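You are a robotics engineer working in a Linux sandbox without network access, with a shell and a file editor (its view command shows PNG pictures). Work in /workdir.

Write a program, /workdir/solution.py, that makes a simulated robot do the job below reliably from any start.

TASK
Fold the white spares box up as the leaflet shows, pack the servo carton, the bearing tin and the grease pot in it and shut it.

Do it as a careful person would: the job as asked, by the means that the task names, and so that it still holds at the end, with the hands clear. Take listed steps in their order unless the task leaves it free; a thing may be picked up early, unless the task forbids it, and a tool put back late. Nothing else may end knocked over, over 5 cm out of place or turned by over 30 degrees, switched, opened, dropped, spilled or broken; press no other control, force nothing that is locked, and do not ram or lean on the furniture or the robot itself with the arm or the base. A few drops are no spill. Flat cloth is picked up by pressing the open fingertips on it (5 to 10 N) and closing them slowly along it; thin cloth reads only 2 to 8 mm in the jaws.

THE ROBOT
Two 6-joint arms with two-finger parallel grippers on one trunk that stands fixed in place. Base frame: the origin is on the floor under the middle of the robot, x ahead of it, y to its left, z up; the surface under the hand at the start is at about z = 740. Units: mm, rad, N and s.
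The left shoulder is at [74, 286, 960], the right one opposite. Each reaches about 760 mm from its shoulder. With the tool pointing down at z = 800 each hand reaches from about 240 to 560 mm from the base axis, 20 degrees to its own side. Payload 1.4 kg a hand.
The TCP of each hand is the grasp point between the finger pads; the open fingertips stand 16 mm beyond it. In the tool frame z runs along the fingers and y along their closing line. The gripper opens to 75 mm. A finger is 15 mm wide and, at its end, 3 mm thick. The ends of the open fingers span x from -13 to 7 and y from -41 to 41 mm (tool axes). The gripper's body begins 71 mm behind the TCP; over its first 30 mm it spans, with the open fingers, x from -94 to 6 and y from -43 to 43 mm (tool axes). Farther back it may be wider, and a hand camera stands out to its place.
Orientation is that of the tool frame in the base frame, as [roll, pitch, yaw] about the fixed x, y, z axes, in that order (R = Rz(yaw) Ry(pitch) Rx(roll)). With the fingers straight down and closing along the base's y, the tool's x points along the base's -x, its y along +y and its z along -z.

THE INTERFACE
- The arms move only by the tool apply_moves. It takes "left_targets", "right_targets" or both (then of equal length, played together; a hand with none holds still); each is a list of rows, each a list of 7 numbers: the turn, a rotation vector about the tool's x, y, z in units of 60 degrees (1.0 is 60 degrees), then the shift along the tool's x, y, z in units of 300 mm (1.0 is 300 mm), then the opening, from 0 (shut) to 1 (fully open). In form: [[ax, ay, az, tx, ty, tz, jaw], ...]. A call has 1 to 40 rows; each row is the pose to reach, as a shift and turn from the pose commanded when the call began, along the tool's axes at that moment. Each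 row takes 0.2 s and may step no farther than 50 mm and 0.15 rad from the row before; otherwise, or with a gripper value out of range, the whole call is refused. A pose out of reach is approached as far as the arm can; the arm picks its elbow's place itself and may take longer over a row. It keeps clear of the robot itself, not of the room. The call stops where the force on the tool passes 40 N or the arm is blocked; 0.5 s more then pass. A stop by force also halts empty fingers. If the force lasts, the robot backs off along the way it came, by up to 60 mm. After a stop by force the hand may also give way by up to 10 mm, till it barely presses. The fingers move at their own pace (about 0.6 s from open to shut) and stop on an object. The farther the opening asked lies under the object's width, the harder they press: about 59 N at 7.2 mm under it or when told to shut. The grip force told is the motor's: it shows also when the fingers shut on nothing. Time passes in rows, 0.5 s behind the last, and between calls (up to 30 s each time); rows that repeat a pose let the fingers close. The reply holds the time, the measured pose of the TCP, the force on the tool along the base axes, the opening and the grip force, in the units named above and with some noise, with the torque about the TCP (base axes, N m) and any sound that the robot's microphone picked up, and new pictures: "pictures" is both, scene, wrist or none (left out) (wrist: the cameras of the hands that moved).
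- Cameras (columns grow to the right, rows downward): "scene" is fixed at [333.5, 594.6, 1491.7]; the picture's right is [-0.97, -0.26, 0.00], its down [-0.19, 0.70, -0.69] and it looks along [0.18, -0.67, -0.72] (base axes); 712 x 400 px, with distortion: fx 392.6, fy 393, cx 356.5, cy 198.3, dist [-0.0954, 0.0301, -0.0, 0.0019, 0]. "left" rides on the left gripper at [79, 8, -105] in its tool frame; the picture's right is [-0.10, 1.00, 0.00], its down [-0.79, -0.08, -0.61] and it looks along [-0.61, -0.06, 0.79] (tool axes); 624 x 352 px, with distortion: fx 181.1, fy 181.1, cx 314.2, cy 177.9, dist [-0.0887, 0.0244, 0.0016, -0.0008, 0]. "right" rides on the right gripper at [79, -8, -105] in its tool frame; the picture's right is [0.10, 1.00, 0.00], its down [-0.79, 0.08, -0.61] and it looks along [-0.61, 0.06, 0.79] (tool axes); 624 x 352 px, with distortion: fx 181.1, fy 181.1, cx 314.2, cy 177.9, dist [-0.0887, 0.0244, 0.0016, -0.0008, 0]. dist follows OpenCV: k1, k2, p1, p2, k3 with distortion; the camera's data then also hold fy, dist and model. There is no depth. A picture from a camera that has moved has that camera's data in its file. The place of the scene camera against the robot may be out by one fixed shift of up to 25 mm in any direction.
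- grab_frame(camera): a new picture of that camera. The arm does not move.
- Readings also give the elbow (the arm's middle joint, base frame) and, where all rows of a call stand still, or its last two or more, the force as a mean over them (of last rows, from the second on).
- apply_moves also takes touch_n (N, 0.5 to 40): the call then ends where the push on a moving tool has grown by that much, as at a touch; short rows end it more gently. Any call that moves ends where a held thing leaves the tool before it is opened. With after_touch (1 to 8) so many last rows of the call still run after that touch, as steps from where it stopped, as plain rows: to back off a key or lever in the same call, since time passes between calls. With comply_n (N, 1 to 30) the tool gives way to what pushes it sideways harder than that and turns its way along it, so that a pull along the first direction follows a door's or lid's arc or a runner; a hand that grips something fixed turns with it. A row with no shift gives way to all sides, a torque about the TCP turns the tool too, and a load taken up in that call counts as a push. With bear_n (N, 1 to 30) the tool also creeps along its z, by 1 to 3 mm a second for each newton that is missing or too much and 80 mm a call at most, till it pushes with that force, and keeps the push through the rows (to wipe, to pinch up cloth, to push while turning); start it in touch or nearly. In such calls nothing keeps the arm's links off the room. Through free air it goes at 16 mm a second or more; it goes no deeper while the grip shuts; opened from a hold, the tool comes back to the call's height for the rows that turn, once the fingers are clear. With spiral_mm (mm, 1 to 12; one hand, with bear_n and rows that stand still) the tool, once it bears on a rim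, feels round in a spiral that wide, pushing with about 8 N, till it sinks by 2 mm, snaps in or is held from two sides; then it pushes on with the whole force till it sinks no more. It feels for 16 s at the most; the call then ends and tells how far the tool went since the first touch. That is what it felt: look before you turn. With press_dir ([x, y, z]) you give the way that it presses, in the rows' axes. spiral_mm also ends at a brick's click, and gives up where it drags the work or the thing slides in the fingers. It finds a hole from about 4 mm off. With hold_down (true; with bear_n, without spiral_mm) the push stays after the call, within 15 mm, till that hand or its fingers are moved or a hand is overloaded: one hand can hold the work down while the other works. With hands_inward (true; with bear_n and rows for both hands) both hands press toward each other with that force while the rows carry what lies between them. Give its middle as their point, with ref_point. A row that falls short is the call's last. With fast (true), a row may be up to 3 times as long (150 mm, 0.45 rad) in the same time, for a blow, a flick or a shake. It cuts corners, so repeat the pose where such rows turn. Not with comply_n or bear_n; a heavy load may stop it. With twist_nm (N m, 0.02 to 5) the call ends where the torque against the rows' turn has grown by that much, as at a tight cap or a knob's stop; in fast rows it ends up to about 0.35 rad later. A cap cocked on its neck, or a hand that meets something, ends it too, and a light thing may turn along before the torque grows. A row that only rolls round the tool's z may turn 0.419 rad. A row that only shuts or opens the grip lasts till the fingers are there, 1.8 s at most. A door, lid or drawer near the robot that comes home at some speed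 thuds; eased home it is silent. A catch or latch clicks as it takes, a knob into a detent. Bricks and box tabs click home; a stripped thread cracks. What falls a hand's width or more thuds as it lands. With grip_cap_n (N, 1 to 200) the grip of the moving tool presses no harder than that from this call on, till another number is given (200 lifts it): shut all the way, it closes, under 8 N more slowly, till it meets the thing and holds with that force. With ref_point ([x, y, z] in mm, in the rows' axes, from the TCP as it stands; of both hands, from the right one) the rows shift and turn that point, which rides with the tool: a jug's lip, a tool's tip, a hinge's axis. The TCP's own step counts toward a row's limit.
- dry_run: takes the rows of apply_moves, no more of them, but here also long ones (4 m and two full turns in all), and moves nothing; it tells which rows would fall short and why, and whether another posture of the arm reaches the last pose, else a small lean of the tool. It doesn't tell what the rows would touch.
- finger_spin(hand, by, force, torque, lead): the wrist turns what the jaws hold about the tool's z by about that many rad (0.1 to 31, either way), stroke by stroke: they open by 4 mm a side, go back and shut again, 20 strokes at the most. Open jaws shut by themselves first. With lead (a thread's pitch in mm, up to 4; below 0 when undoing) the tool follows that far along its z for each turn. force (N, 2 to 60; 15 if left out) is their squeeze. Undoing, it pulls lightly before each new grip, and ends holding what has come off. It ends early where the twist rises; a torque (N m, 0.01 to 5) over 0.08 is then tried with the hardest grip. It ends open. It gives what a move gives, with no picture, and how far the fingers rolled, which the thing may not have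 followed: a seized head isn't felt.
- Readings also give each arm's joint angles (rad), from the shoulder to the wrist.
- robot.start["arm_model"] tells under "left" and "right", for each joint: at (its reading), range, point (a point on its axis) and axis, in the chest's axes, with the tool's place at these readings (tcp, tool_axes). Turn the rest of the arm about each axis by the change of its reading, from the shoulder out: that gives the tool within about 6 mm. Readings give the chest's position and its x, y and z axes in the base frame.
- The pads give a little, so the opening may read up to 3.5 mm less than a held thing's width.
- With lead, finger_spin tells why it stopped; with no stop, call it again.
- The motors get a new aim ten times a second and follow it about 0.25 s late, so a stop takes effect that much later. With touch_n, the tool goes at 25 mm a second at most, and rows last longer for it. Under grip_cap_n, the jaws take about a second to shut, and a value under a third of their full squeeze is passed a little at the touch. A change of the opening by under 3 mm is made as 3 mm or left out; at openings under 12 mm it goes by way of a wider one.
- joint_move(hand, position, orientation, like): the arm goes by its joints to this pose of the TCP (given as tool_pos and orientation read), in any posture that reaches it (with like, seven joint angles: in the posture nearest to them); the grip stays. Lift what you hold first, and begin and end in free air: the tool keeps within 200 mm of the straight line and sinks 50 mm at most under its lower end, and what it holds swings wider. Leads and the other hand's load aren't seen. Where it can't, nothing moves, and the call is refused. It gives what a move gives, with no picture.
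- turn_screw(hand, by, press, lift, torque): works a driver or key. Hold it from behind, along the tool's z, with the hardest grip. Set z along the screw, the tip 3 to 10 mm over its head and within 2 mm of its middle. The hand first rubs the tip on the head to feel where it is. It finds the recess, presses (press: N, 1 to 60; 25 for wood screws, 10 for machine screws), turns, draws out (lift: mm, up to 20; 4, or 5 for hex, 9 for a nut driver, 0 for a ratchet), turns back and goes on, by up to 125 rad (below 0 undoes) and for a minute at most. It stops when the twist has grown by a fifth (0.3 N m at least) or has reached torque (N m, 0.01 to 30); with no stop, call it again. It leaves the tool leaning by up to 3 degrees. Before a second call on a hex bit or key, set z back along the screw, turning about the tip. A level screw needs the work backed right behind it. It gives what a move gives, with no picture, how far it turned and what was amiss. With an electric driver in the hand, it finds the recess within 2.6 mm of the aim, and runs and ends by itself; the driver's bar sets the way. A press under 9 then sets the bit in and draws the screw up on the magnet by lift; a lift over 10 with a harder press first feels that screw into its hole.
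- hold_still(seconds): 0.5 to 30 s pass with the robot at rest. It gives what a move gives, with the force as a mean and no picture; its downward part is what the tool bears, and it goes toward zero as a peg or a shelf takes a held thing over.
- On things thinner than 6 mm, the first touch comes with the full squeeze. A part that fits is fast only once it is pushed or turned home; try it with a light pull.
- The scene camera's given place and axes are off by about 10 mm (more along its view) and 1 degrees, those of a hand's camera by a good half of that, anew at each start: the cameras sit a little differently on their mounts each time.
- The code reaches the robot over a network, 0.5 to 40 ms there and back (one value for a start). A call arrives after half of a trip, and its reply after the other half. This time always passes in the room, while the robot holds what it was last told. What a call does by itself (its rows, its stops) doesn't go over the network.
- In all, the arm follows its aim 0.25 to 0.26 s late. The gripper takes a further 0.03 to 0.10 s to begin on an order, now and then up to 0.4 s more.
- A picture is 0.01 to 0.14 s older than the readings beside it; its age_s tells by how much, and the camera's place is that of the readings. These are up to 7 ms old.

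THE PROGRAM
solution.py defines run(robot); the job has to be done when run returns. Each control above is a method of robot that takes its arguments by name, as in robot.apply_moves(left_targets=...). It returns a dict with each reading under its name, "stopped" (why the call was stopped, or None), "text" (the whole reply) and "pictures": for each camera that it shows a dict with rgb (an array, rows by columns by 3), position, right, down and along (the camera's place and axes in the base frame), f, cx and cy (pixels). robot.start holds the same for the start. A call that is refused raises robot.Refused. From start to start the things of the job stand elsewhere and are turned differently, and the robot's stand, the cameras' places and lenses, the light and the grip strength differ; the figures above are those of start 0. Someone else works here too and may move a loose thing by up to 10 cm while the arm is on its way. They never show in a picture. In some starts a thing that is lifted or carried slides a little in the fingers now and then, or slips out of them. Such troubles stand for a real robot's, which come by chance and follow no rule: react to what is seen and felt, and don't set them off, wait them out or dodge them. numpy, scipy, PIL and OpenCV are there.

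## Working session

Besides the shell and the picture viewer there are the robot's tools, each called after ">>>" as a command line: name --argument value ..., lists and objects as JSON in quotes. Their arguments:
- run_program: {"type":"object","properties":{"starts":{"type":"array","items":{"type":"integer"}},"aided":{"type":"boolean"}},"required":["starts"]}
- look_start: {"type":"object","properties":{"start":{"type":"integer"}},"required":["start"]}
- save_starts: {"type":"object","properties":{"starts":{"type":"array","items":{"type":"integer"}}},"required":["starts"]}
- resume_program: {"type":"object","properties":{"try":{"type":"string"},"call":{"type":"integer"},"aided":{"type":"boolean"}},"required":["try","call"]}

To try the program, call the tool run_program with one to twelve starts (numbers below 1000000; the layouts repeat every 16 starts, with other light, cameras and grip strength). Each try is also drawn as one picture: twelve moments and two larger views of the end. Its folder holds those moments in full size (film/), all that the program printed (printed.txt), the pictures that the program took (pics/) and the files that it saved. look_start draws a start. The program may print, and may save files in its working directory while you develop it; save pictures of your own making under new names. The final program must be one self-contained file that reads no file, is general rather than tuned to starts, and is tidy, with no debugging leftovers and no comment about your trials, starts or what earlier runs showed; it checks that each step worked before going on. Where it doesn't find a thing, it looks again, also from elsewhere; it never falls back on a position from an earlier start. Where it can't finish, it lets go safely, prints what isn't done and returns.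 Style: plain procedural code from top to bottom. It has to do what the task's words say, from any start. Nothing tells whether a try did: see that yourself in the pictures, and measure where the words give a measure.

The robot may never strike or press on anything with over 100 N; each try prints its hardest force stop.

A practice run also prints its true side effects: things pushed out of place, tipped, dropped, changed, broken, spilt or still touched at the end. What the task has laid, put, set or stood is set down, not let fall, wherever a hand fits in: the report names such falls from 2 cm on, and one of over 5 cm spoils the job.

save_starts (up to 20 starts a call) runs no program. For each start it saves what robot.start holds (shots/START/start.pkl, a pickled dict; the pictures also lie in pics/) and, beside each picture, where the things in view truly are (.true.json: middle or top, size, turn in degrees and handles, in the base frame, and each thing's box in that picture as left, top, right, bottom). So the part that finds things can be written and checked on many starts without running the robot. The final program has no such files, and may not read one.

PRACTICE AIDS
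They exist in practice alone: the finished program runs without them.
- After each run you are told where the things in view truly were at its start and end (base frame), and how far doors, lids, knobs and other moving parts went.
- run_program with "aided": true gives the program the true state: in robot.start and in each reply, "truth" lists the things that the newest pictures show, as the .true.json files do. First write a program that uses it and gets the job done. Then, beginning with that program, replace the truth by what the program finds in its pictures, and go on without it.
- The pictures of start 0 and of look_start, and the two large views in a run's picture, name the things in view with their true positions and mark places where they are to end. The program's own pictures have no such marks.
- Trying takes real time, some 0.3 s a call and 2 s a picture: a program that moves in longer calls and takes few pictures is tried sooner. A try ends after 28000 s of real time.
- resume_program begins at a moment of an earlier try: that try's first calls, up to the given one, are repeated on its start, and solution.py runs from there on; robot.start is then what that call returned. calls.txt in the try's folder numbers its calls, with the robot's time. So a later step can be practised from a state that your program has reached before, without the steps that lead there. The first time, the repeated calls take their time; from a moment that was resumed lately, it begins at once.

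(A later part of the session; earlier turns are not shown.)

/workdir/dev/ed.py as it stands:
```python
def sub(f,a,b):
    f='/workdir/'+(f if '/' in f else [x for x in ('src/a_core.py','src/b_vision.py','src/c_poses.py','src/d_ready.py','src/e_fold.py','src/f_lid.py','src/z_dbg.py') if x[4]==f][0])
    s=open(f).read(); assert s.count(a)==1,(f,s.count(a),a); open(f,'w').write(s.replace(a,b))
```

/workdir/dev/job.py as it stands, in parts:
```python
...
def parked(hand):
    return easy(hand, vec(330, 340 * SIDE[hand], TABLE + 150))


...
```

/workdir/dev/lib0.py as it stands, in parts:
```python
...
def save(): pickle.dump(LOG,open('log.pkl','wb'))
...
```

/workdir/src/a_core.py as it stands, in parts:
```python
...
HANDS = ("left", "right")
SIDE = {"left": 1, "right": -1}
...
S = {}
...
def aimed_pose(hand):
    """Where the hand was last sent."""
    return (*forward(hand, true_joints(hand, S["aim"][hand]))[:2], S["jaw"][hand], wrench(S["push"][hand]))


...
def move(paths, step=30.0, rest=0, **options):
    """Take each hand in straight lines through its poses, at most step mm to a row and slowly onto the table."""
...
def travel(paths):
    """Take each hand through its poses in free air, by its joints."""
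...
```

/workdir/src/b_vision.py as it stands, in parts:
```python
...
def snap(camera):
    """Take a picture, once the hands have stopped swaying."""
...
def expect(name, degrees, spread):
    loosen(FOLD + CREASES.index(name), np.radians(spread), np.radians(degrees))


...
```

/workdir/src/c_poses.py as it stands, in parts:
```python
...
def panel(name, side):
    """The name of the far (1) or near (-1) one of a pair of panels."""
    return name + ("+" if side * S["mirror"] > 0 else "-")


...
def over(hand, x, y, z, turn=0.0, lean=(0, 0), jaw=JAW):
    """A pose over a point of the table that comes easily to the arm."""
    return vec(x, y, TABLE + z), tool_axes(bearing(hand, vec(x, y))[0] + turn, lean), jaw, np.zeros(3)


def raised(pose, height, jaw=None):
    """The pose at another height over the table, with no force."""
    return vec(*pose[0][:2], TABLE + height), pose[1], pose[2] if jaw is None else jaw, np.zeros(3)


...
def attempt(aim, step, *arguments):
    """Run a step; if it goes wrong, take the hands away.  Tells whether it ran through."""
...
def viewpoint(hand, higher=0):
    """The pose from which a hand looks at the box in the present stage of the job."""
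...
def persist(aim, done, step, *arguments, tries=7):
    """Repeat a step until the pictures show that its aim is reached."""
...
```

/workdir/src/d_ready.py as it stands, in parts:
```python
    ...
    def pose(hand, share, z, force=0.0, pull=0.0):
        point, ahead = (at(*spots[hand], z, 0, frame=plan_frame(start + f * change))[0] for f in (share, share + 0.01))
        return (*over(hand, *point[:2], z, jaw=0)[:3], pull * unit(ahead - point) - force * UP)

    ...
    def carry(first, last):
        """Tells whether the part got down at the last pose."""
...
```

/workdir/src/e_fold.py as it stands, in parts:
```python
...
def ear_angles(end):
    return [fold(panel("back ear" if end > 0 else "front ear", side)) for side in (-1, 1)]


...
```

View /workdir/runs/078_start206/film.png

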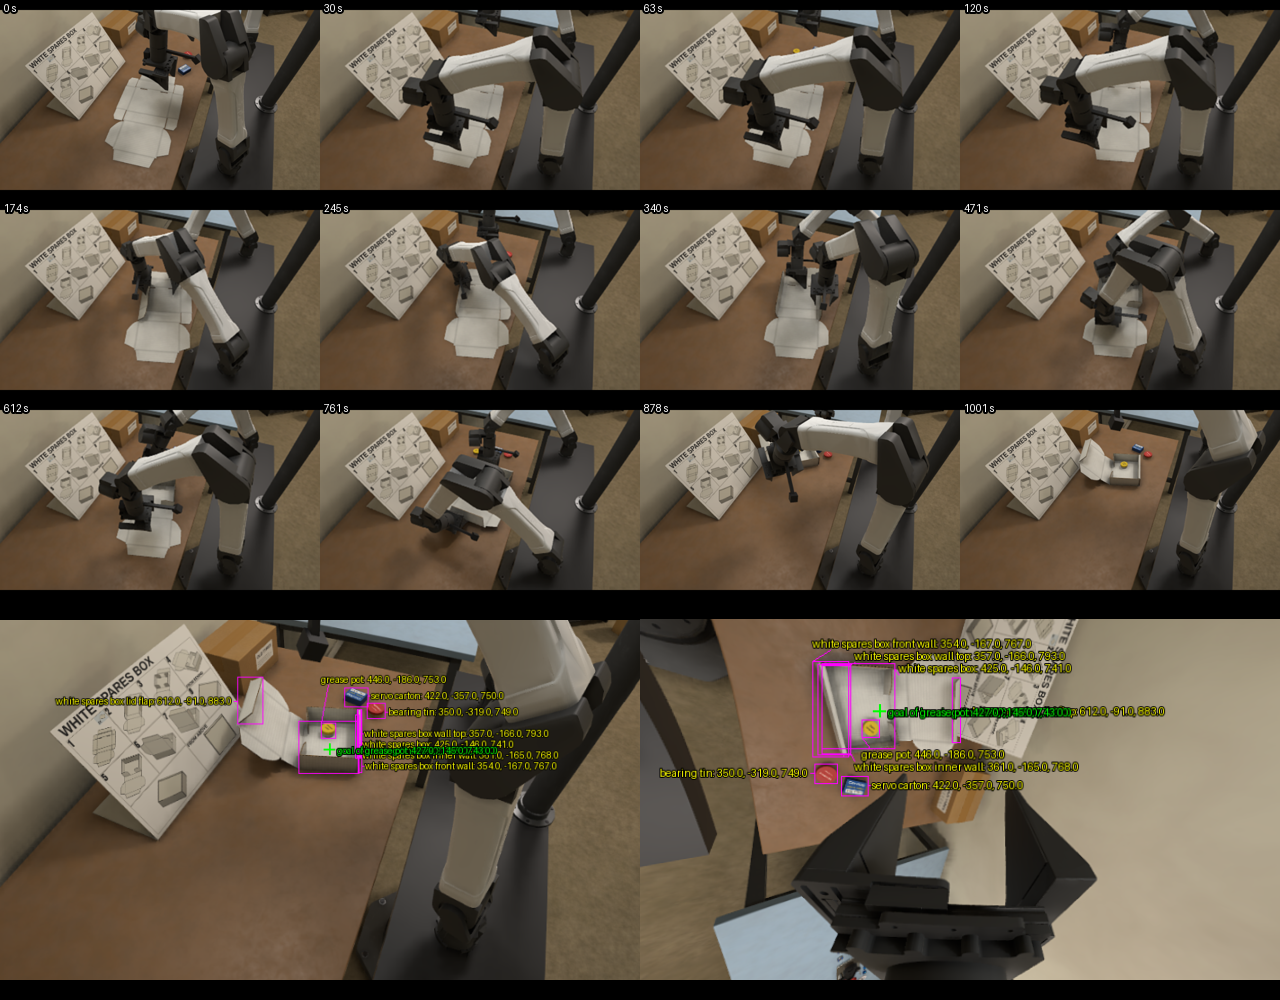

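```bash
cd /workdir && cat > dev/mos.py <<'E'
import sys
from PIL import Image, ImageDraw
run,names=sys.argv[1],sys.argv[2:]
W,H=624,352
im=Image.new('RGB',(W*2,H*((len(names)+1)//2)))
for i,n in enumerate(names):
    p=Image.open(f'/workdir/runs/0{run}/pics/{n}.png').convert('RGB').resize((W,H))
    ImageDraw.Draw(p).text((5,5),n,fill=(255,0,255))
    im.paste(p,((i%2)*W,(i//2)*H))
im.save('/workdir/pics/a.png')
E
python3 dev/mos.py 78_start206 565_left 567_right 571_right 574_right 578_right 592_left 594_right 601_scene; sed -n '515,548p' runs/078_start206/calls.txt | tr '\n' ';'
```

```text
515 829.6 s apply_moves;516 832.8 s apply_moves;517 833.9 s hold_still;518 833.9 s grab_frame;519 835.9 s apply_moves;520 836.9 s hold_still;521 837.0 s grab_frame;522 838.5 s apply_moves;523 841.2 s apply_moves;524 842.2 s hold_still;525 842.3 s grab_frame;526 844.8 s apply_moves;527 846.5 s apply_moves;528 853.1 s apply_moves;529 859.6 s apply_moves;530 860.8 s apply_moves;531 862.4 s apply_moves;532 863.5 s apply_moves;533 864.5 s apply_moves;534 865.6 s apply_moves;535 866.6 s apply_moves;536 870.0 s apply_moves;537 871.0 s hold_still;538 871.1 s grab_frame;539 872.1 s hold_still;540 872.2 s grab_frame;541 875.0 s apply_moves;542 876.1 s hold_still;543 876.1 s grab_frame;544 877.2 s hold_still;545 877.2 s grab_frame;546 878.2 s hold_still;547 878.3 s grab_frame;548 909.2 s apply_moves;
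```

View /workdir/pics/a.png

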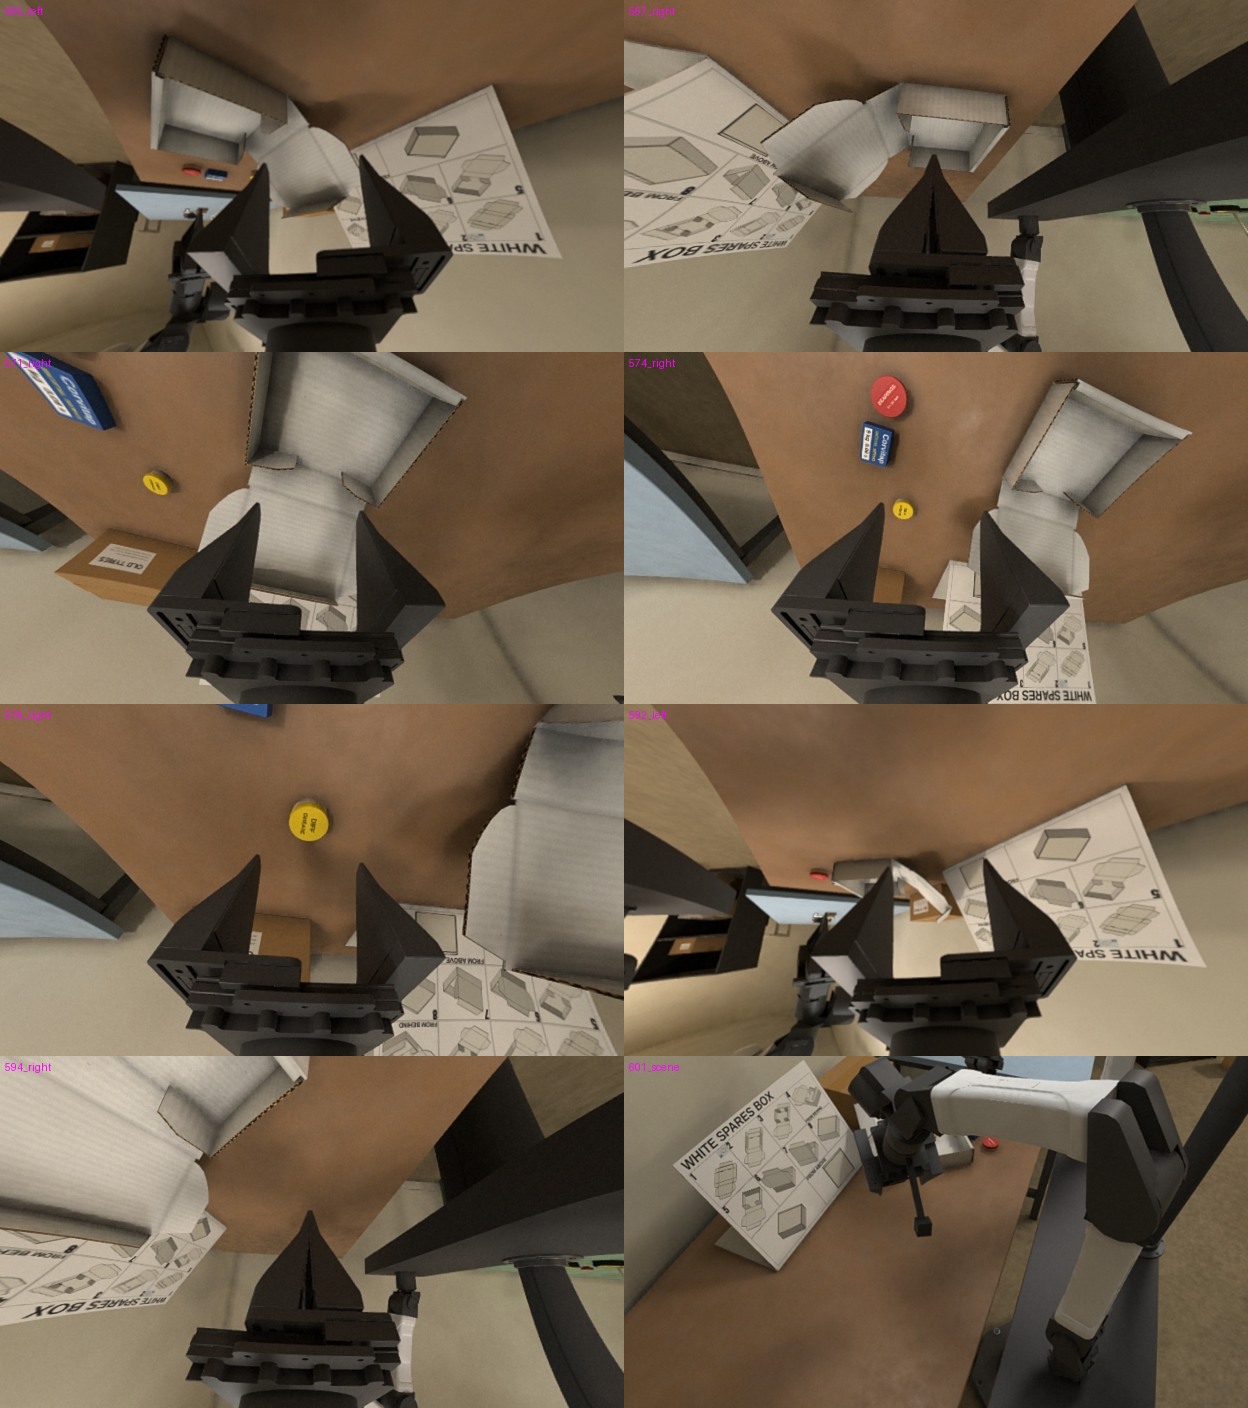

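```bash
cd /workdir && python3 dev/mos.py 78_start210 439_left 441_right 456_left 458_right 468_left 470_right 491_left 493_right; grep -c "in the way" runs/0[67]*/out.txt | grep -v ":0"; sed -n '370,470p' runs/078_start210/calls.txt | tr '\n' ';' | sed 's/ s apply_moves/a/g; s/ s hold_still/h/g; s/ s grab_frame/G/g'
```

```text
runs/072_start3/out.txt:1
runs/072_start6/out.txt:1
runs/072_start7/out.txt:1
runs/073_start69/out.txt:1
370 583.1a;371 583.8 s joint_move;372 584.6 s joint_move;373 586.7a;374 587.7a;375 589.9a;376 591.6a;377 593.7a;378 595.0 s joint_move;379 595.7 s joint_move;380 597.9a;381 598.8a;382 601.5a;383 604.1a;384 605.7a;385 607.3a;386 608.0a;387 609.4a;388 612.0a;389 613.2a;390 614.2h;391 614.2G;392 615.3h;393 615.3G;394 626.2a;395 627.4a;396 629.1a;397 631.3a;398 634.9a;399 643.0a;400 646.0a;401 649.7a;402 650.9a;403 652.2a;404 653.6a;405 655.0a;406 656.0h;407 656.1G;408 657.1h;409 657.2G;410 659.2a;411 660.4a;412 662.2a;413 664.8a;414 665.5a;415 666.9a;416 668.3a;417 669.5a;418 670.5h;419 670.6G;420 671.6h;421 671.6G;422 673.2a;423 674.4a;424 676.3a;425 678.1a;426 680.3a;427 681.9a;428 683.9a;429 687.1a;430 689.2a;431 690.1a;432 691.9a;433 693.5a;434 694.4a;435 699.5a;436 700.6a;437 702.0a;438 703.3a;439 704.9a;440 706.0h;441 706.0G;442 707.1h;443 707.1G;444 711.1a;445 712.3a;446 714.2a;447 715.8a;448 718.3a;449 720.1a;450 723.4a;451 725.4a;452 726.3a;453 728.1a;454 729.7a;455 734.9a;456 735.9a;457 737.2a;458 738.7a;459 740.3a;460 741.3h;461 741.4G;462 742.4h;463 742.5G;464 746.5a;465 747.8a;466 749.8a;467 751.3a;468 753.7a;469 755.5a;470 758.8a;
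```

View /workdir/pics/a.png

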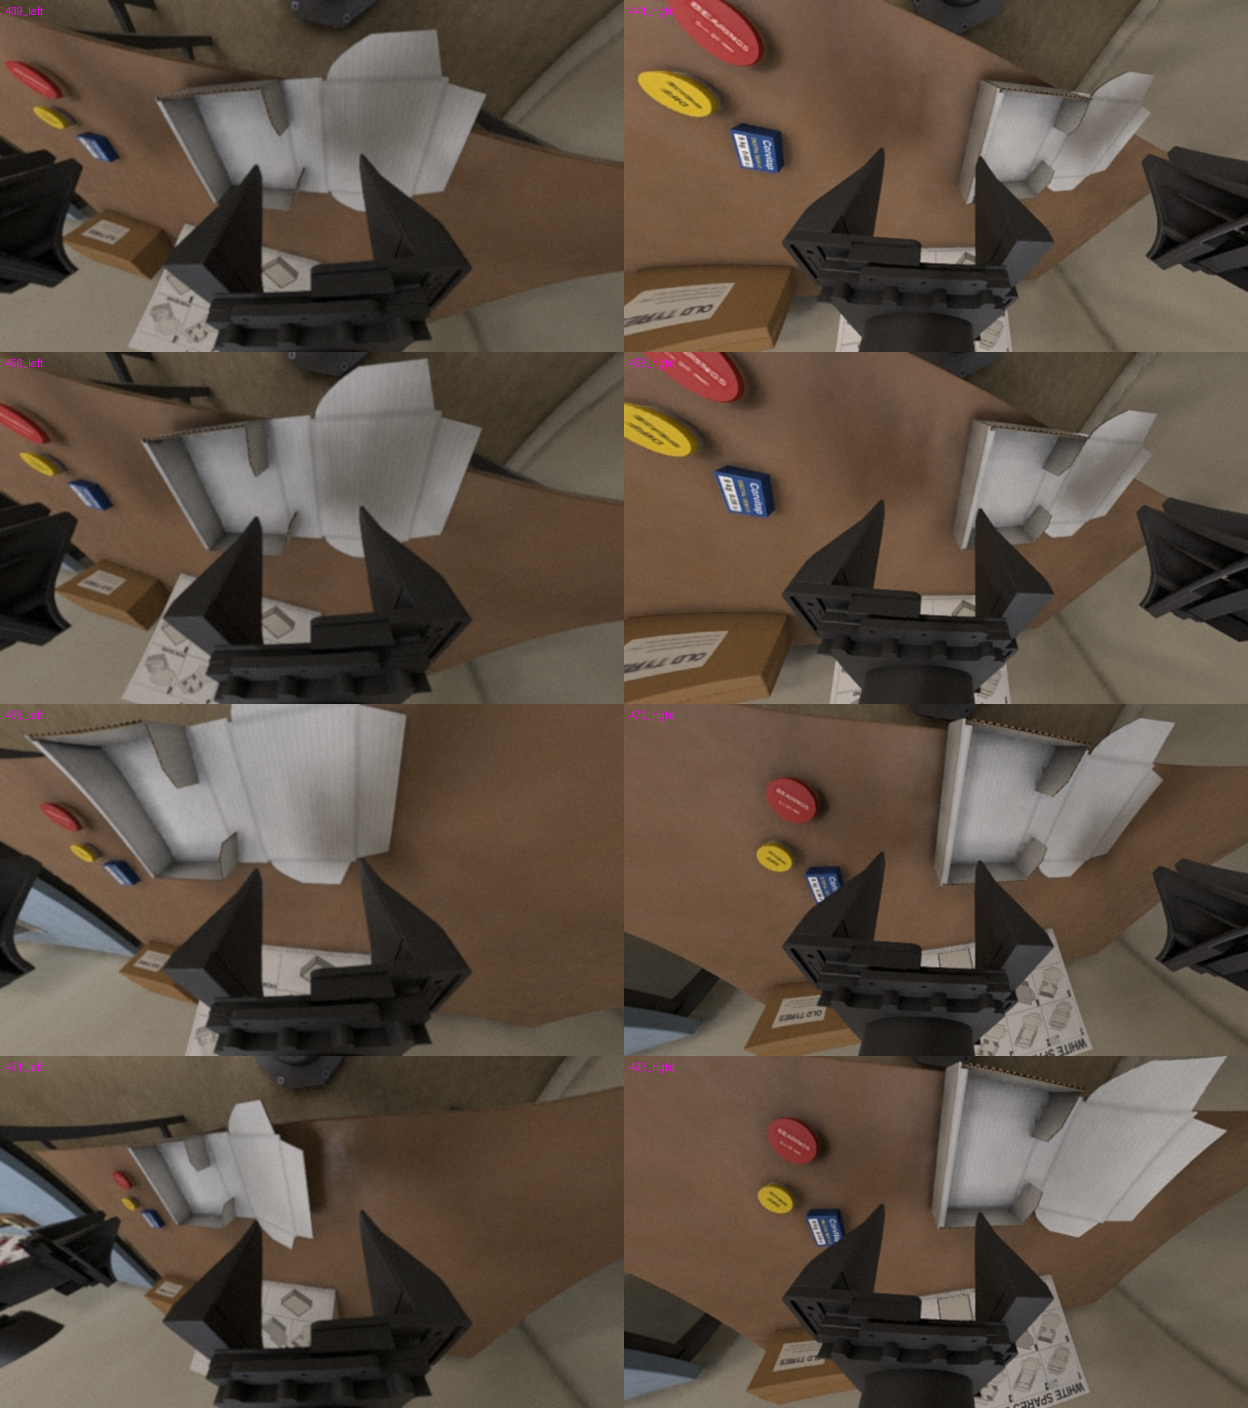

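```bash
cd /workdir && grep -hE "^OBS" runs/07[0-6]*/out.txt | sed 's/|.*//' | grep -oE "BE[+-][+-][0-9]+" | awk '{v=substr($0,4)+0; if (v>=10||v<=-10) print}' | sort | uniq -c | sort -k2 | tr '\n' ';'; echo; echo "presses per run:"; for f in runs/07[0136]*/out.txt; do awk '/CK roll the front/{p=1} /CK press the back/{p=0} p&&/pressed/{n++} END{printf "%d ", n}' $f; done; echo; grep -h "look at the box\|'observe'" runs/07*/out.txt | cut -c1-200 | head; grep -h -A3 "CK roll the front" runs/076*/out.txt | grep pressed | head -24; sed -n '/^def fit(/,/^def part_colour/p' src/b_vision.py
```

```text
      1 BE++10;      1 BE++11;      2 BE-+10;      1 BE-+11;      1 BE-+12;
presses per run:
2 2 2 2 2 2 2 2 2 2 2 2 2 2 2 2 2 2 2 2 2 2 2 2 2 2 2 2 2 2 2 0 2 2 2 2 2 0 2 2 2 2 2 2 2 2 2 2 
  pressed -82,31,29 | BE-=172 box=413,27,15,0
  pressed 85,26,34 | BE+=172 BE-=101 box=414,27,15,0
  pressed -85,31,28 | BE+=172 box=416,-52,167,0
  pressed 82,30,32 | BE+=100 BE-=172 box=417,-52,168,0
  pressed -84,29,29 | BE+=172 box=388,-27,165,0
  pressed 83,28,32 | BE+=100 BE-=172 box=390,-27,166,0
  pressed -85,28,30 | BE-=172 box=429,33,17,0
  pressed 84,29,33 | BE+=172 BE-=100 box=430,33,16,0
  pressed -83,30,31 | BE-=172 box=417,29,18,0
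  pressed 86,26,35 | BE+=172 BE-=100 box=419,29,18,0
  pressed -84,30,30 | BE-=172 box=399,36,18,0
  pressed 86,26,34 | BE+=172 BE-=100 box=400,36,18,0
  pressed -82,30,30 | BE-=172 box=415,27,17,0
  pressed 86,24,34 | BE+=172 BE-=100 box=417,27,17,0
  pressed -84,30,30 | BE-=172
  pressed 84,28,33 | BE+=172 BE-=100 box=419,31,14,0
  pressed -86,31,29 | BE+=172 box=412,-40,168,0
  pressed 83,29,33 | BE+=100 BE-=172 box=413,-39,169,0
  pressed -82,30,30 | BE-=172 box=421,31,17,0
  pressed 85,27,35 | BE+=172 BE-=100 box=422,31,16,0
  pressed -84,30,30 | BE+=172 box=398,-52,166,0
  pressed 83,29,32 | BE+=100 BE-=172 box=400,-52,166,0
def fit(shots, place=None):
    """Find the box and its loose folds in pictures: (state, covariance, matched points, points)."""
    prior, cov = belief()
    x, spreads = prior.copy(), np.sqrt(np.diag(cov))[FOLD:FOLD + len(CREASES)]
    if place is not None:
        x[PLACE] = place
    loose = np.flatnonzero(spreads > np.radians(9))
    x = search(shots, x, cov, ~CARRIES[loose].any(0))
    left = list(loose)
    while left:
        chain = np.array(left[:1] + [i for i in left if CREASES[i] == CHAINS.get(CREASES[left[0]])])
        left = [i for i in left if i not in chain]
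        x = scan(shots, x, chain, spreads[chain], CARRIES[chain[0]])
        if len(chain) > 1 or (CARRIES[chain[0]] & CARRIES[left].any(0)).any():
            x = search(shots, x, cov, CARRIES[chain[0]] | ~CARRIES[left].any(0))
    prior[FOLD + loose] = x[FOLD + loose]
    return refine(shots, x, prior, cov, (5, 4, 3, 3))


def loosen(index, spread, value=None):
    """Tell the filter that a state may have changed (and what it is likely to be now)."""
    S["cov"][index, index] += spread ** 2
    if value is not None:
        S["x"][index] = value


def loosen_box(shift, degrees):
    for index, spread in zip(PLACE, (shift, shift, np.radians(degrees))):
        loosen(index, spread)


def expect(name, degrees, spread):
    loosen(FOLD + CREASES.index(name), np.radians(spread), np.radians(degrees))


def know(name, degrees, spread=2):
    """Tell the filter a fold that other panels hold in place."""
    index = FOLD + CREASES.index(name)
    S["cov"][index], S["cov"][:, index] = 0, 0
    expect(name, degrees, spread)


# ------------------------------------------------- finding things on the table

def top_view(shot, xs, ys):
    """The picture as seen from above, black where the arms hide the table; rows run along x, columns along y."""
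    grid = np.stack([*np.meshgrid(xs, ys, indexing="ij"), np.full((len(xs), len(ys)), TABLE + CARD)], -1)
    pose = camera_pose(shot, S["x"])
    pixels = np.where(in_front(pose, grid)[..., None], project(shot, pose, grid), -9)
    return sample(shot["smooth"] * (shot["robot"] == 0)[..., None], pixels, cv2.BORDER_CONSTANT)


def whiteness(shot):
    """Per cell of the table: 1 for white card, -1 for the brown top, 0 for what is dark or hidden."""
    view = top_view(shot, TABLE_XS, TABLE_YS)
    warm, bright = (view[..., 0] - view[..., 2]) / (view[..., 0] + view[..., 2] + 1), view[..., 0] > 55
    middle = bright & (np.abs(TABLE_XS - 450) < 200)[:, None] & (np.abs(TABLE_YS - 50) < 400)
    if middle.sum() < 500:
        raise Trouble("the table is not in view")
    split = np.percentile(warm[middle], (4, 85)).mean()
    return (np.clip((split - warm) / 0.05, -1, 1) * bright).astype(np.float32)


def footprint(place, eye=None):
    """The cells round the box's middle that it covers, seen from above or from an eye."""
    x, shape = S["x"].copy(), np.zeros((181, 181), np.uint8)
    x[PLACE] = place
    for name, (origin, axes) in panel_frames(x).items():
        points = origin + PANELS[name][3] @ axes[:, :2].T
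        if eye is not None:
            points = eye + (points - eye) * (eye[2] - TABLE - CARD) / np.maximum(eye[2] - points[:, 2:], 40)
        cells = (points[:, :2] - place[:2])[:, ::-1] / CELL + 90
        cv2.fillPoly(shape, [np.round(cells * 16).astype(np.int32)], 1, shift=4)
    return cv2.morphologyEx(shape, cv2.MORPH_CLOSE, np.ones((3, 3)))


def find_box(shot, turns):
    """Search the whole table for the box, turned by one of these angles (degrees): its likeliest place."""
    card, eye, best = whiteness(shot), camera_pose(shot, S["x"])[0], (-1.0, None)
    for turn in turns:
        place = S["x"][PLACE] + vec(0, 0, np.radians(turn))
        shape = footprint(place, eye)
        rim = shape - cv2.erode(shape, np.ones((11, 11)))
        ring = cv2.dilate(shape, np.ones((11, 11))) - shape
        pattern = (0.3 * shape / shape.sum() + 0.25 * rim / rim.sum() - 0.45 * ring / ring.sum()).astype(np.float32)
        _, score, _, (j, i) = cv2.minMaxLoc(cv2.matchTemplate(card, pattern, cv2.TM_CCORR))
        if score > best[0]:
            best = (score, vec(TABLE_XS[i + 90], TABLE_YS[j + 90], place[2]))
    return best[1]


def free_depth(shot):
    """How far from the robot the leaflet's foot stands: the nearest large white thing beyond the box."""
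    card = (whiteness(shot) > 0.3).astype(np.uint8)
    i, j = np.searchsorted(TABLE_XS, S["x"][BOX]), np.searchsorted(TABLE_YS, S["x"][BOX + 1])
    card[i - 90:i + 91, j - 90:j + 91] &= 1 - cv2.dilate(footprint(S["x"][PLACE]), np.ones((7, 7)))
    card[(TABLE_XS < S["x"][BOX] + 100)[:, None] | (np.abs(TABLE_YS - 100) > 250)] = 0
    stats = cv2.connectedComponentsWithStats(card)[2][1:]
    return TABLE_XS[stats[stats[:, cv2.CC_STAT_AREA] > 400, cv2.CC_STAT_TOP].min(initial=len(TABLE_XS) - 1)]


def learn_white(shot):
    """Take a camera's colour cast from the flat blank."""
    origin, axes = box_frame()
    points = origin + corners(range(-70, 71, 20), range(-160, 250, 20), (CARD,)) @ axes.T
    pixels = project(shot, camera_pose(shot, S["x"]), points)[None]
    colours = sample(shot["smooth"], pixels)[sample(1 - shot["robot"], pixels, cv2.BORDER_CONSTANT) > 0]
    S["white"][shot["camera"]] = np.median(colours, 0) / 200


def part_colour(shot, name):
```

```bash
cd /workdir && for s in 99 147; do echo == $s; awk '/CK crease the top/{p=1} /CK press the back/{p=0} p' runs/076_start$s/out.txt | grep -vE "^  miss" | cut -c1-190; done; sed -n '/^def close_front/,/^def lock_front/p' src/e_fold.py | grep -v "#D" | tail -22
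```

```text
== 99
CK crease the top of the front 343
OBS t565 593/993 err -2,1,0 S--4 I-3 T+5 | FE+=76 FE-=77 S+=82 S-=84
!! stopped stopped in row 3 (left hand): the held thing left the tool; the commanded pose is now the 
!! stopped stopped in row 2 (left hand): the held thing left the tool; the commanded pose is now the 
  -5,-66,21 j16.0 g36 | box=393,-36,165,1 I=89 S+=88 S-=88 T=79
  -4,-69,21 j8.6 g42 | box=394,-36,165,1 I=110 T=70
  lean 6 -3,-67,20 j10.9 g28 | box=395,-37,165,0 I=102 T=78
!! heard click, click
  lean 15 -3,-69,20 j16.0 g28 | I=100 T=81
  lean 17 -3,-71,19 j18.2 g9 | 
  rivals [(609, 1031), (587, 973)]
OBS t625 587/973 err -2,0,0 S+-6 BE-+9 S--9 FE+-12 I-81 T-35 FE--12 VIS! | box=395,-38,165,0 I=98
  -7,-72,10 j8.6 g40 | 
  lean 5 -6,-62,10 j9.6 g29 | box=399,-46,165,1 T=83
  lean 11 -3,-55,12 j14.1 g28 | box=400,-55,165,1 I=96 T=85
  lean 15 -5,-59,10 j17.9 g8 | box=399,-54,166,1
  rivals [(626, 1006), (532, 1002)]
OBS t678 626/1006 err -3,0,-1 BE-+9 T-4 | box=399,-49,166,0
CK roll the front over and lock it 428
  pressed -84,30,30 | BE+=172 box=398,-52,166,0
  pressed 83,29,32 | BE+=100 BE-=172 box=400,-52,166,0
OBS t734 664/1051 err -3,1,0 T-5 | BE-=100 T=83
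== 147
CK crease the top of the front 358
OBS t587 595/1023 err -2,0,0 T+3 | BE+=80 FE-=77 S+=74 S-=83
OBS t606 515/1026 err -2,1,-1 FE+-3 | FE+=79 FE-=76 S+=85 S-=83
!! stopped stopped in row 3 (left hand): the held thing left the tool; the commanded pose is now the 
  -4,-67,19 j17.6 g37 | box=414,-35,166,0 I=82 S-=89 T=84
  -3,-72,19 j8.6 g40 | box=415,-36,166,0 I=107 T=73
!! heard click, click
  lean 6 -3,-68,18 j10.8 g28 | box=416,-37,166,0 I=101 T=80
  lean 14 -2,-65,18 j15.6 g29 | box=416,-42,167,0
  lean 17 -3,-68,18 j17.6 g9 | 
!! left hand ou row 1 (row 1: the arm can't take that pose from this posture; short by 0.0 mm and 0.052 ra
  rivals [(558, 966), (557, 911)]
OBS t665 557/911 err -3,1,0 S+-6 S--5 FE+-14 T-34 I-83 FE--12 VIS! | BE-=80 box=415,-43,167,0 I=98
  -8,-71,10 j8.6 g41 | box=415,-42,167,0
  lean 5 -5,-64,12 j9.8 g29 | box=417,-48,167,1 T=84
  lean 12 -5,-60,8 j15.6 g29 | box=417,-54,167,0 I=95
  lean 16 -4,-64,14 j17.6 g7 | box=417,-52,167,2
  rivals [(546, 964), (493, 908)]
OBS t716 546/964 err -3,0,-1 T-5 | box=417,-52,168,0
CK roll the front over and lock it 455
  pressed -85,31,28 | BE+=172 box=416,-52,167,0
  pressed 82,30,32 | BE+=100 BE-=172 box=417,-52,168,0
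OBS t771 657/1043 err -1,0,0 T-5 | BE-=100
            break
    if not 6 < opening(hand) < 11.5:
        raise Trouble("the inner wall did not close up to the front wall")
    for lean, down, grip in ((10, 9, 25), (20, 11, 25), (20, 3, 8)):
        move({hand: [pose(0, down, lean)]}, step=6, rest=2, grip_cap_n=grip)
    move({hand: [pose(0, 0, 20)]})
    move({hand: [pose(40, 0, 20)]}, rest=2, grip_cap_n=200)
    move({hand: [pose(40, 0, 8)] + [at(-6, -71, z, 0, (0, 0), JAW) for z in (18, 19, 20, 40, 85)]}, step=20)
    may_spring_back()
    for name, degrees in (("front", 90), ("top", 82), ("inner", 97)):
        know(name, degrees)
    for side in (-1, 1):
        expect(panel("side", side), 89, 3)
        expect(panel("front ear", side), 90, 1)


def locked():
    """Whether the front stands rolled and its tabs were heard to click, or have stood several tries."""
    return rolled() and (S["clicks"] > 1 or S["presses"] > 3)


def lock_front():
```

```bash
cd /workdir && python3 dev/mos.py 78_start210 359_left 361_right 379_left 381_right 393_left 395_right; sed -n '315,372p' runs/078_start210/calls.txt | tr '\n' ';' | sed 's/ s apply_moves/a/g; s/ s hold_still/h/g; s/ s grab_frame/G/g'
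```

```text
315 493.3G;316 494.4h;317 494.4G;318 499.8a;319 503.0a;320 504.2a;321 505.8a;322 507.9a;323 509.5a;324 510.8a;325 512.4a;326 513.8a;327 515.9a;328 517.5a;329 518.9a;330 520.0a;331 522.2a;332 523.6a;333 524.7h;334 524.7G;335 525.8h;336 525.8G;337 534.2a;338 537.5a;339 540.2a;340 541.4a;341 543.0a;342 543.9a;343 546.1a;344 548.3a;345 551.1a;346 552.1h;347 552.2G;348 553.2h;349 553.3G;350 555.3a;351 558.5a;352 559.9a;353 561.0a;354 562.8a;355 564.2a;356 565.5a;357 566.9a;358 567.9a;359 569.0a;360 570.0a;361 572.0a;362 572.9a;363 574.1a;364 575.2a;365 576.7a;366 577.4 s joint_move;367 578.2 s joint_move;368 580.3a;369 581.5a;370 583.1a;371 583.8 s joint_move;372 584.6 s joint_move;
```

View /workdir/pics/a.png

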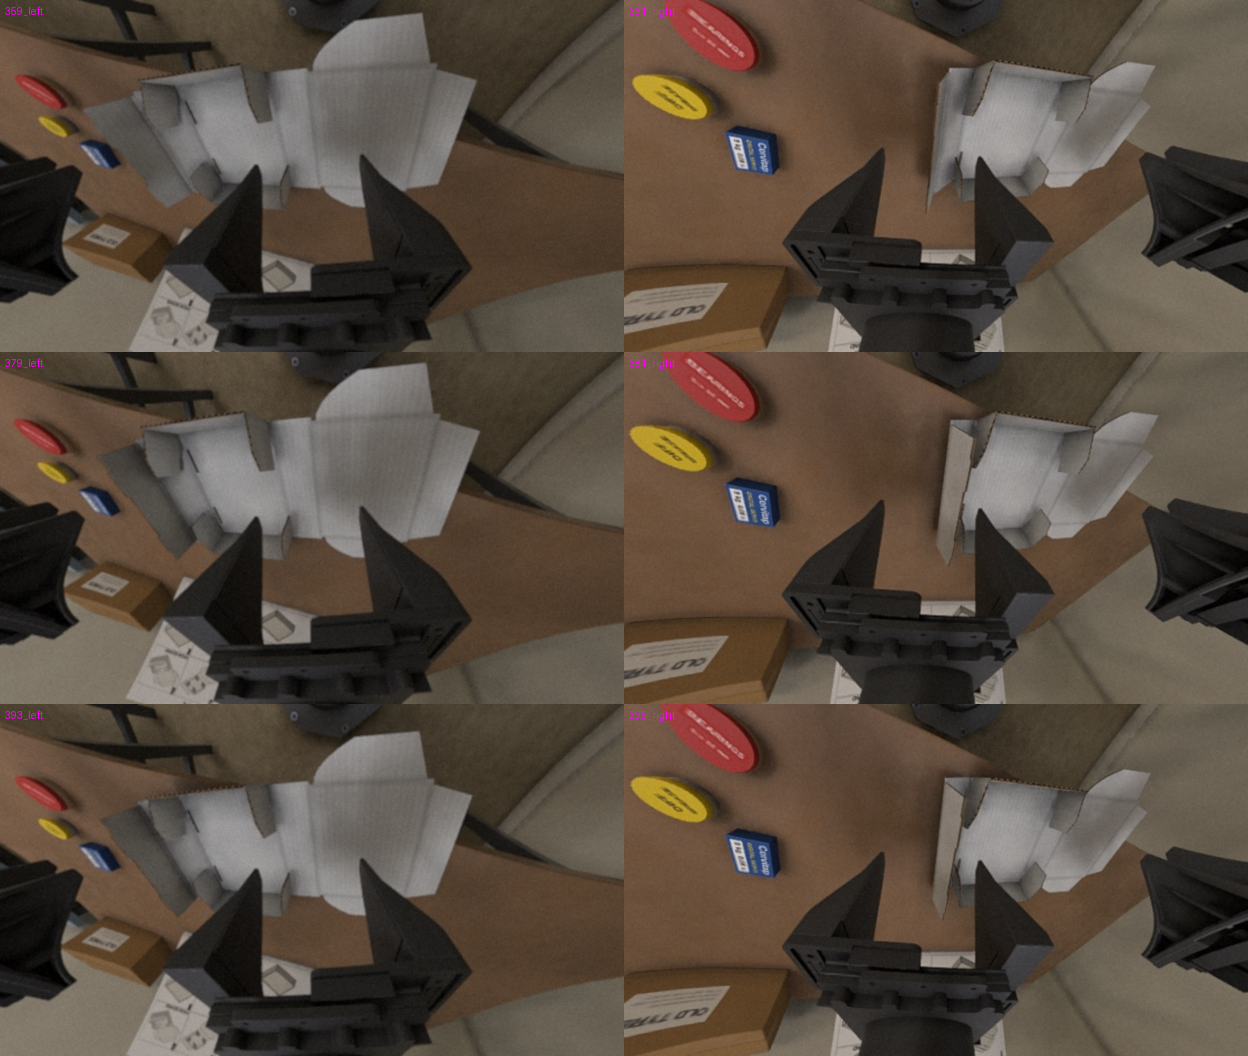

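```bash
cd /workdir/dev && PYTHONPATH=. python3 - <<'E'
from ed import sub
sub('e','''        if angle < 90:
            expect(panel("back ear", side), 95, 15)
            travel({hand: [pose(angle - 35, z=85)]})
            move({hand: [pose(angle - 35), pose(70, 0.3), pose(100, 1), pose(125, 1.6),
                         pose(150, 2.2), pose(168, 3.5)]}, step=10, rest=20)
''','''        if angle < 90 or side not in S["ears pressed"]:
            first = min(angle, 74) - 35
            expect(panel("back ear", side), 95, 15)
            travel({hand: [pose(first, z=85)]})
            move({hand: [pose(first), pose(70, 0.3), pose(100, 1), pose(125, 1.6), pose(150, 2.2), pose(168, 3.5)]},
                 step=10, rest=20)
            S["ears pressed"].add(side)
''')
sub('f','''    persist("press the back ears in", lambda: min(ear_angles(1)) > 88, press_ears)
''','''    S["ears pressed"] = set()
    persist("press the back ears in", lambda: len(S["ears pressed"]) == 2 and min(ear_angles(1)) > 88, press_ears)
''')
sub('c','''def park(*hands):
    travel({hand: [over(hand, 330, 340 * SIDE[hand], 170)] for hand in hands})
''','''def parked(hand):
    return over(hand, 330, 340 * SIDE[hand], 170)


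def park(*hands):
    travel({hand: [parked(hand)] for hand in hands})
''')
sub('c','''    for higher in (0, 90, 40):
        if not attempt("look at the box", travel, {hand: [viewpoint(hand, higher)] for hand in HANDS}):
            continue
        shots = [snap(camera) for camera in HANDS + ("scene",) * (higher > 0)]
''','''    for higher in (0, 90, 40, None):
        poses = {hand: [parked(hand) if higher is None else viewpoint(hand, higher)] for hand in HANDS}
        if not attempt("look at the box", travel, poses):
            continue
        shots = [snap(camera) for camera in HANDS + ("scene",) * (higher != 0)]
''')
sub('d','''    def carry(first, last):
        """Tells whether the part got down at the last pose."""
        way = [raised(pose, low + height) for pose in (first, first, *detour, last, last)]
''','''    def carry(first, last, clear):
        """Tells whether the part got down at the last pose."""
        way = [raised(pose, low + clear) for pose in (first, first, *detour, last, last)]
''')
sub('d','''    arrived = carry(origin, goal)
    if not arrived:
        carry(aimed_pose(hand), origin)
''','''    arrived = carry(origin, goal, height)
    if not arrived:
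        # The box may have been moved, so the way back leads over its lid.
        carry(aimed_pose(hand), origin, 165 if past_lid else height)
''')
E
cd .. && grep -h -B3 -A8 "in the way" runs/073_start69/out.txt runs/072_start6/out.txt | cut -c1-200; cat rs.py
```

```text
  seen grease pot 328,-181 err 5,5  e1.1
  grasp grease pot 37.2 2.4 -5,-1,-2
!! stopped stopped in row 21 (right hand): the force on the tool passed its limit at 40 N (the readin
TROUBLE something was in the way of the grease pot [('put_aside', 1392), ('carry_part', 1365)] | 
  seen grease pot 320,-186 err 0,-2  e0.8
  seen bearing tin 468,-319 err 0,-1  e0.8
  seen servo carton 350,-317 err 0,-1 0 e0.6
  seen grease pot 326,-179 err 5,5  e1.1
  grasp grease pot 37.2 2.4 -4,-1,-2
  seen grease pot 395,-373 err 0,0  e0.8
  seen bearing tin 468,-318 err -1,0  e1.0
  seen servo carton 350,-316 err 0,-1 0 e0.5
--
  seen servo carton 389,-38 err 2,-6 0 e1.7
  seen grease pot 525,-204 err 3,-2  e1.0
  grasp grease pot 37.2 1.1 -4,-2,-3
TROUBLE something was in the way of the grease pot [('put_aside', 1377), ('carry_part', 1350)] | box=469,227,27,0
  seen grease pot 522,-210 err 2,-5  e1.8
  seen bearing tin 588,-128 err 0,-5  e1.0
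  seen servo carton 389,-37 err 2,-5 0 e1.8
  seen grease pot 524,-209 err 3,-4  e1.0
  grasp grease pot 37.2 1.1 -4,-2,-3
  seen bearing tin 589,-123 err 1,-1  e0.2
  grasp bearing tin 46.8 1.8 -5,0,-2
  seen servo carton 386,-28 err -1,4 0 e0.9
#!/usr/bin/env python3
# rs.py RUN CKNAME ENTRYCODE : append the checkpoint to solution.py; prints try and call for resume_program
import sys,glob,pickle,base64,os
d=glob.glob("/workdir/runs/"+("0"*(3-len(sys.argv[1].split("_")[0])))+sys.argv[1]+("" if "_" in sys.argv[1] else "_*"))[0]
cks=pickle.load(open(d+'/log.pkl','rb'))['ck']; ck=cks[[k for k in cks if k.startswith(sys.argv[2])][-1]]
open('/workdir/solution.py','a').write('\nRESUME=%r\nENTRY=%r\n'%(base64.b64encode(pickle.dumps(ck)),sys.argv[3]))
print('try',os.path.basename(d),'call',ck[0])
```

```bash
cd /workdir && cat > solution.py <<'E'
def run(robot):
    print({k: v for k, v in robot.start.items() if k in ("right_tool_pos", "right_orientation", "right_force", "right_opening", "heard", "stopped")})
    for camera in ("scene", "right", "left"):
        reply = robot.grab_frame(camera=camera)
        print(camera, [(t["name"][-12:], t.get("centre"), t.get("yaw"), t.get("tilt")) for t in reply.get("truth", []) if t["name"] in ("white spares box", "grease pot", "white spares box lid flap", "white spares box front wall")])
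E
```

```text
(no output)
```

>>> resume_program --try "078_start206" --call 528 --aided true

```text
start 206: the program ran to its end; ended at 853 s after 3 calls; force stops 0; side effects: pk grease is still touched; picture: runs/079_start206/film.png
truly, at the start (base frame, mm): white spares box middle [424.0, 61.0, 741.0], turned 8.0 degrees; servo carton middle [335.0, -195.0, 750.0], turned 60.0 degrees; white spares box inside top [424.0, 63.0, 743.0], turned 8.0 degrees; bearing tin middle [350.0, -319.0, 749.0], turned 143.0 degrees; grease pot middle [445.0, -208.0, 750.0], turned 8.0 degrees; white spares box left side middle [308.0, 45.0, 741.0], turned to 0.0 degrees (shut 90.0, open 0.0); white spares box left back ear middle [295.0, 143.0, 741.0], turned to 0.0 degrees (shut 90.0, open 0.0); white spares box back wall middle [410.0, 160.0, 741.0], turned to -0.0 degrees (shut 90.0, open 0.0); white spares box left lid wing middle [291.0, 242.0, 741.0], turned to 0.0 degrees (shut 90.0, open 0.0); white spares box left front ear middle [322.0, -54.0, 741.0], turned to -0.0 degrees (shut 90.0, open 0.0); white spares box lid middle [397.0, 253.0, 741.0], turned to 0.0 degrees (shut 90.0, open 0.0); white spares box front wall middle [438.0, -38.0, 741.0], turned to -0.0 degrees (shut 90.0, open 0.0); white spares box inner wall middle [446.0, -94.0, 741.0], turned to -0.0 degrees (shut 90.0, open 0.0); white spares box wall top middle [442.0, -66.0, 741.0], turned to -0.0 degrees (shut 90.0, open 0.0); white spares box right side middle [540.0, 77.0, 741.0], turned to 0.0 degrees (shut 90.0, open 0.0); white spares box right back ear middle [526.0, 176.0, 741.0], turned to 0.0 degrees (shut 90.0, open 0.0)
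truly, at the end (base frame, mm): white spares box middle [361.0, -20.0, 741.0], turned -94.0 degrees; servo carton middle [418.0, -335.0, 750.0], turned -6.0 degrees; white spares box inside top [363.0, -20.0, 743.0], turned -94.0 degrees; bearing tin middle [350.0, -319.0, 749.0], turned 143.0 degrees; grease pot middle [336.0, -22.0, 753.0], turned -16.0 degrees; white spares box inner wall middle [294.0, -15.0, 768.0], turned to 97.1 degrees (shut 90.0, open 0.0); white spares box front wall middle [287.0, -15.0, 767.0], turned to 89.5 degrees (shut 90.0, open 0.0); white spares box wall top middle [291.0, -15.0, 793.0], turned to 82.0 degrees (shut 90.0, open 0.0); white spares box left front ear middle [295.0, 48.0, 768.0], turned to 89.6 degrees (shut 90.0, open 0.0); white spares box right side middle [355.0, -112.0, 767.0], turned to 88.9 degrees (shut 90.0, open 0.0); white spares box left side middle [368.0, 72.0, 767.0], turned to 88.9 degrees (shut 90.0, open 0.0); white spares box right back ear middle [422.0, -89.0, 768.0], turned to 99.7 degrees (shut 90.0, open 0.0); white spares box left back ear middle [432.0, 39.0, 768.0], turned to 99.9 degrees (shut 90.0, open 0.0); white spares box back wall middle [455.0, -27.0, 758.0], turned to 40.8 degrees (shut 90.0, open 0.0); white spares box lid middle [518.0, -31.0, 828.0], turned to 9.7 degrees (shut 90.0, open 0.0); white spares box right lid wing middle [512.0, -138.0, 831.0], turned to 0.2 degrees (shut 90.0, open 0.0)
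truly, parts that move: white spares box left side turns from 90 (shut) to 0 (open) degrees: 0 at the start, 0 to 140.2 on the way, 88.9 at the end; white spares box left back ear turns from 90 (shut) to 0 (open) degrees: 0 at the start, -11.5 to 172 on the way, 99.9 at the end; white spares box back wall turns from 90 (shut) to 0 (open) degrees: -0 at the start, -0.1 to 42.4 on the way, 40.8 at the end; white spares box left lid wing turns from 90 (shut) to 0 (open) degrees: 0 at the start, 0 to 0.2 on the way, 0.2 at the end; white spares box left front ear turns from 90 (shut) to 0 (open) degrees: -0 at the start, -11.6 to 148.7 on the way, 89.6 at the end; white spares box lid turns from 90 (shut) to 0 (open) degrees: 0 at the start, -0.3 to 28.3 on the way, 9.7 at the end; white spares box front wall turns from 90 (shut) to 0 (open) degrees: -0 at the start, -0.3 to 90.5 on the way, 89.5 at the end; white spares box inner wall turns from 90 (shut) to 0 (open) degrees: -0 at the start, -0 to 108.6 on the way, 97.1 at the end
{'stopped': None, 'right_tool_pos': [336.6, -31.8, 769.3], 'right_orientation': [-3.089, 0.115, 3.065], 'right_force': [0.2, -0.6, 14.5], 'right_opening': 36.8}
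scene [('e spares box', [361.0, -20.0, 741.0], -94.0, 0), ('grease pot', [336.0, -22.0, 753.0], -16.0, 0), ('x front wall', [287.0, -15.0, 767.0], None, None)]
right [('e spares box', [361.0, -20.0, 741.0], -94.0, 0), ('grease pot', [336.0, -22.0, 753.0], -16.0, 0), ('x front wall', [287.0, -15.0, 767.0], None, None)]
left [('e spares box', [361.0, -20.0, 741.0], -94.0, 0), ('grease pot', [336.0, -22.0, 753.0], -16.0, 0), ('x front wall', [287.0, -15.0, 767.0], None, None)]
```

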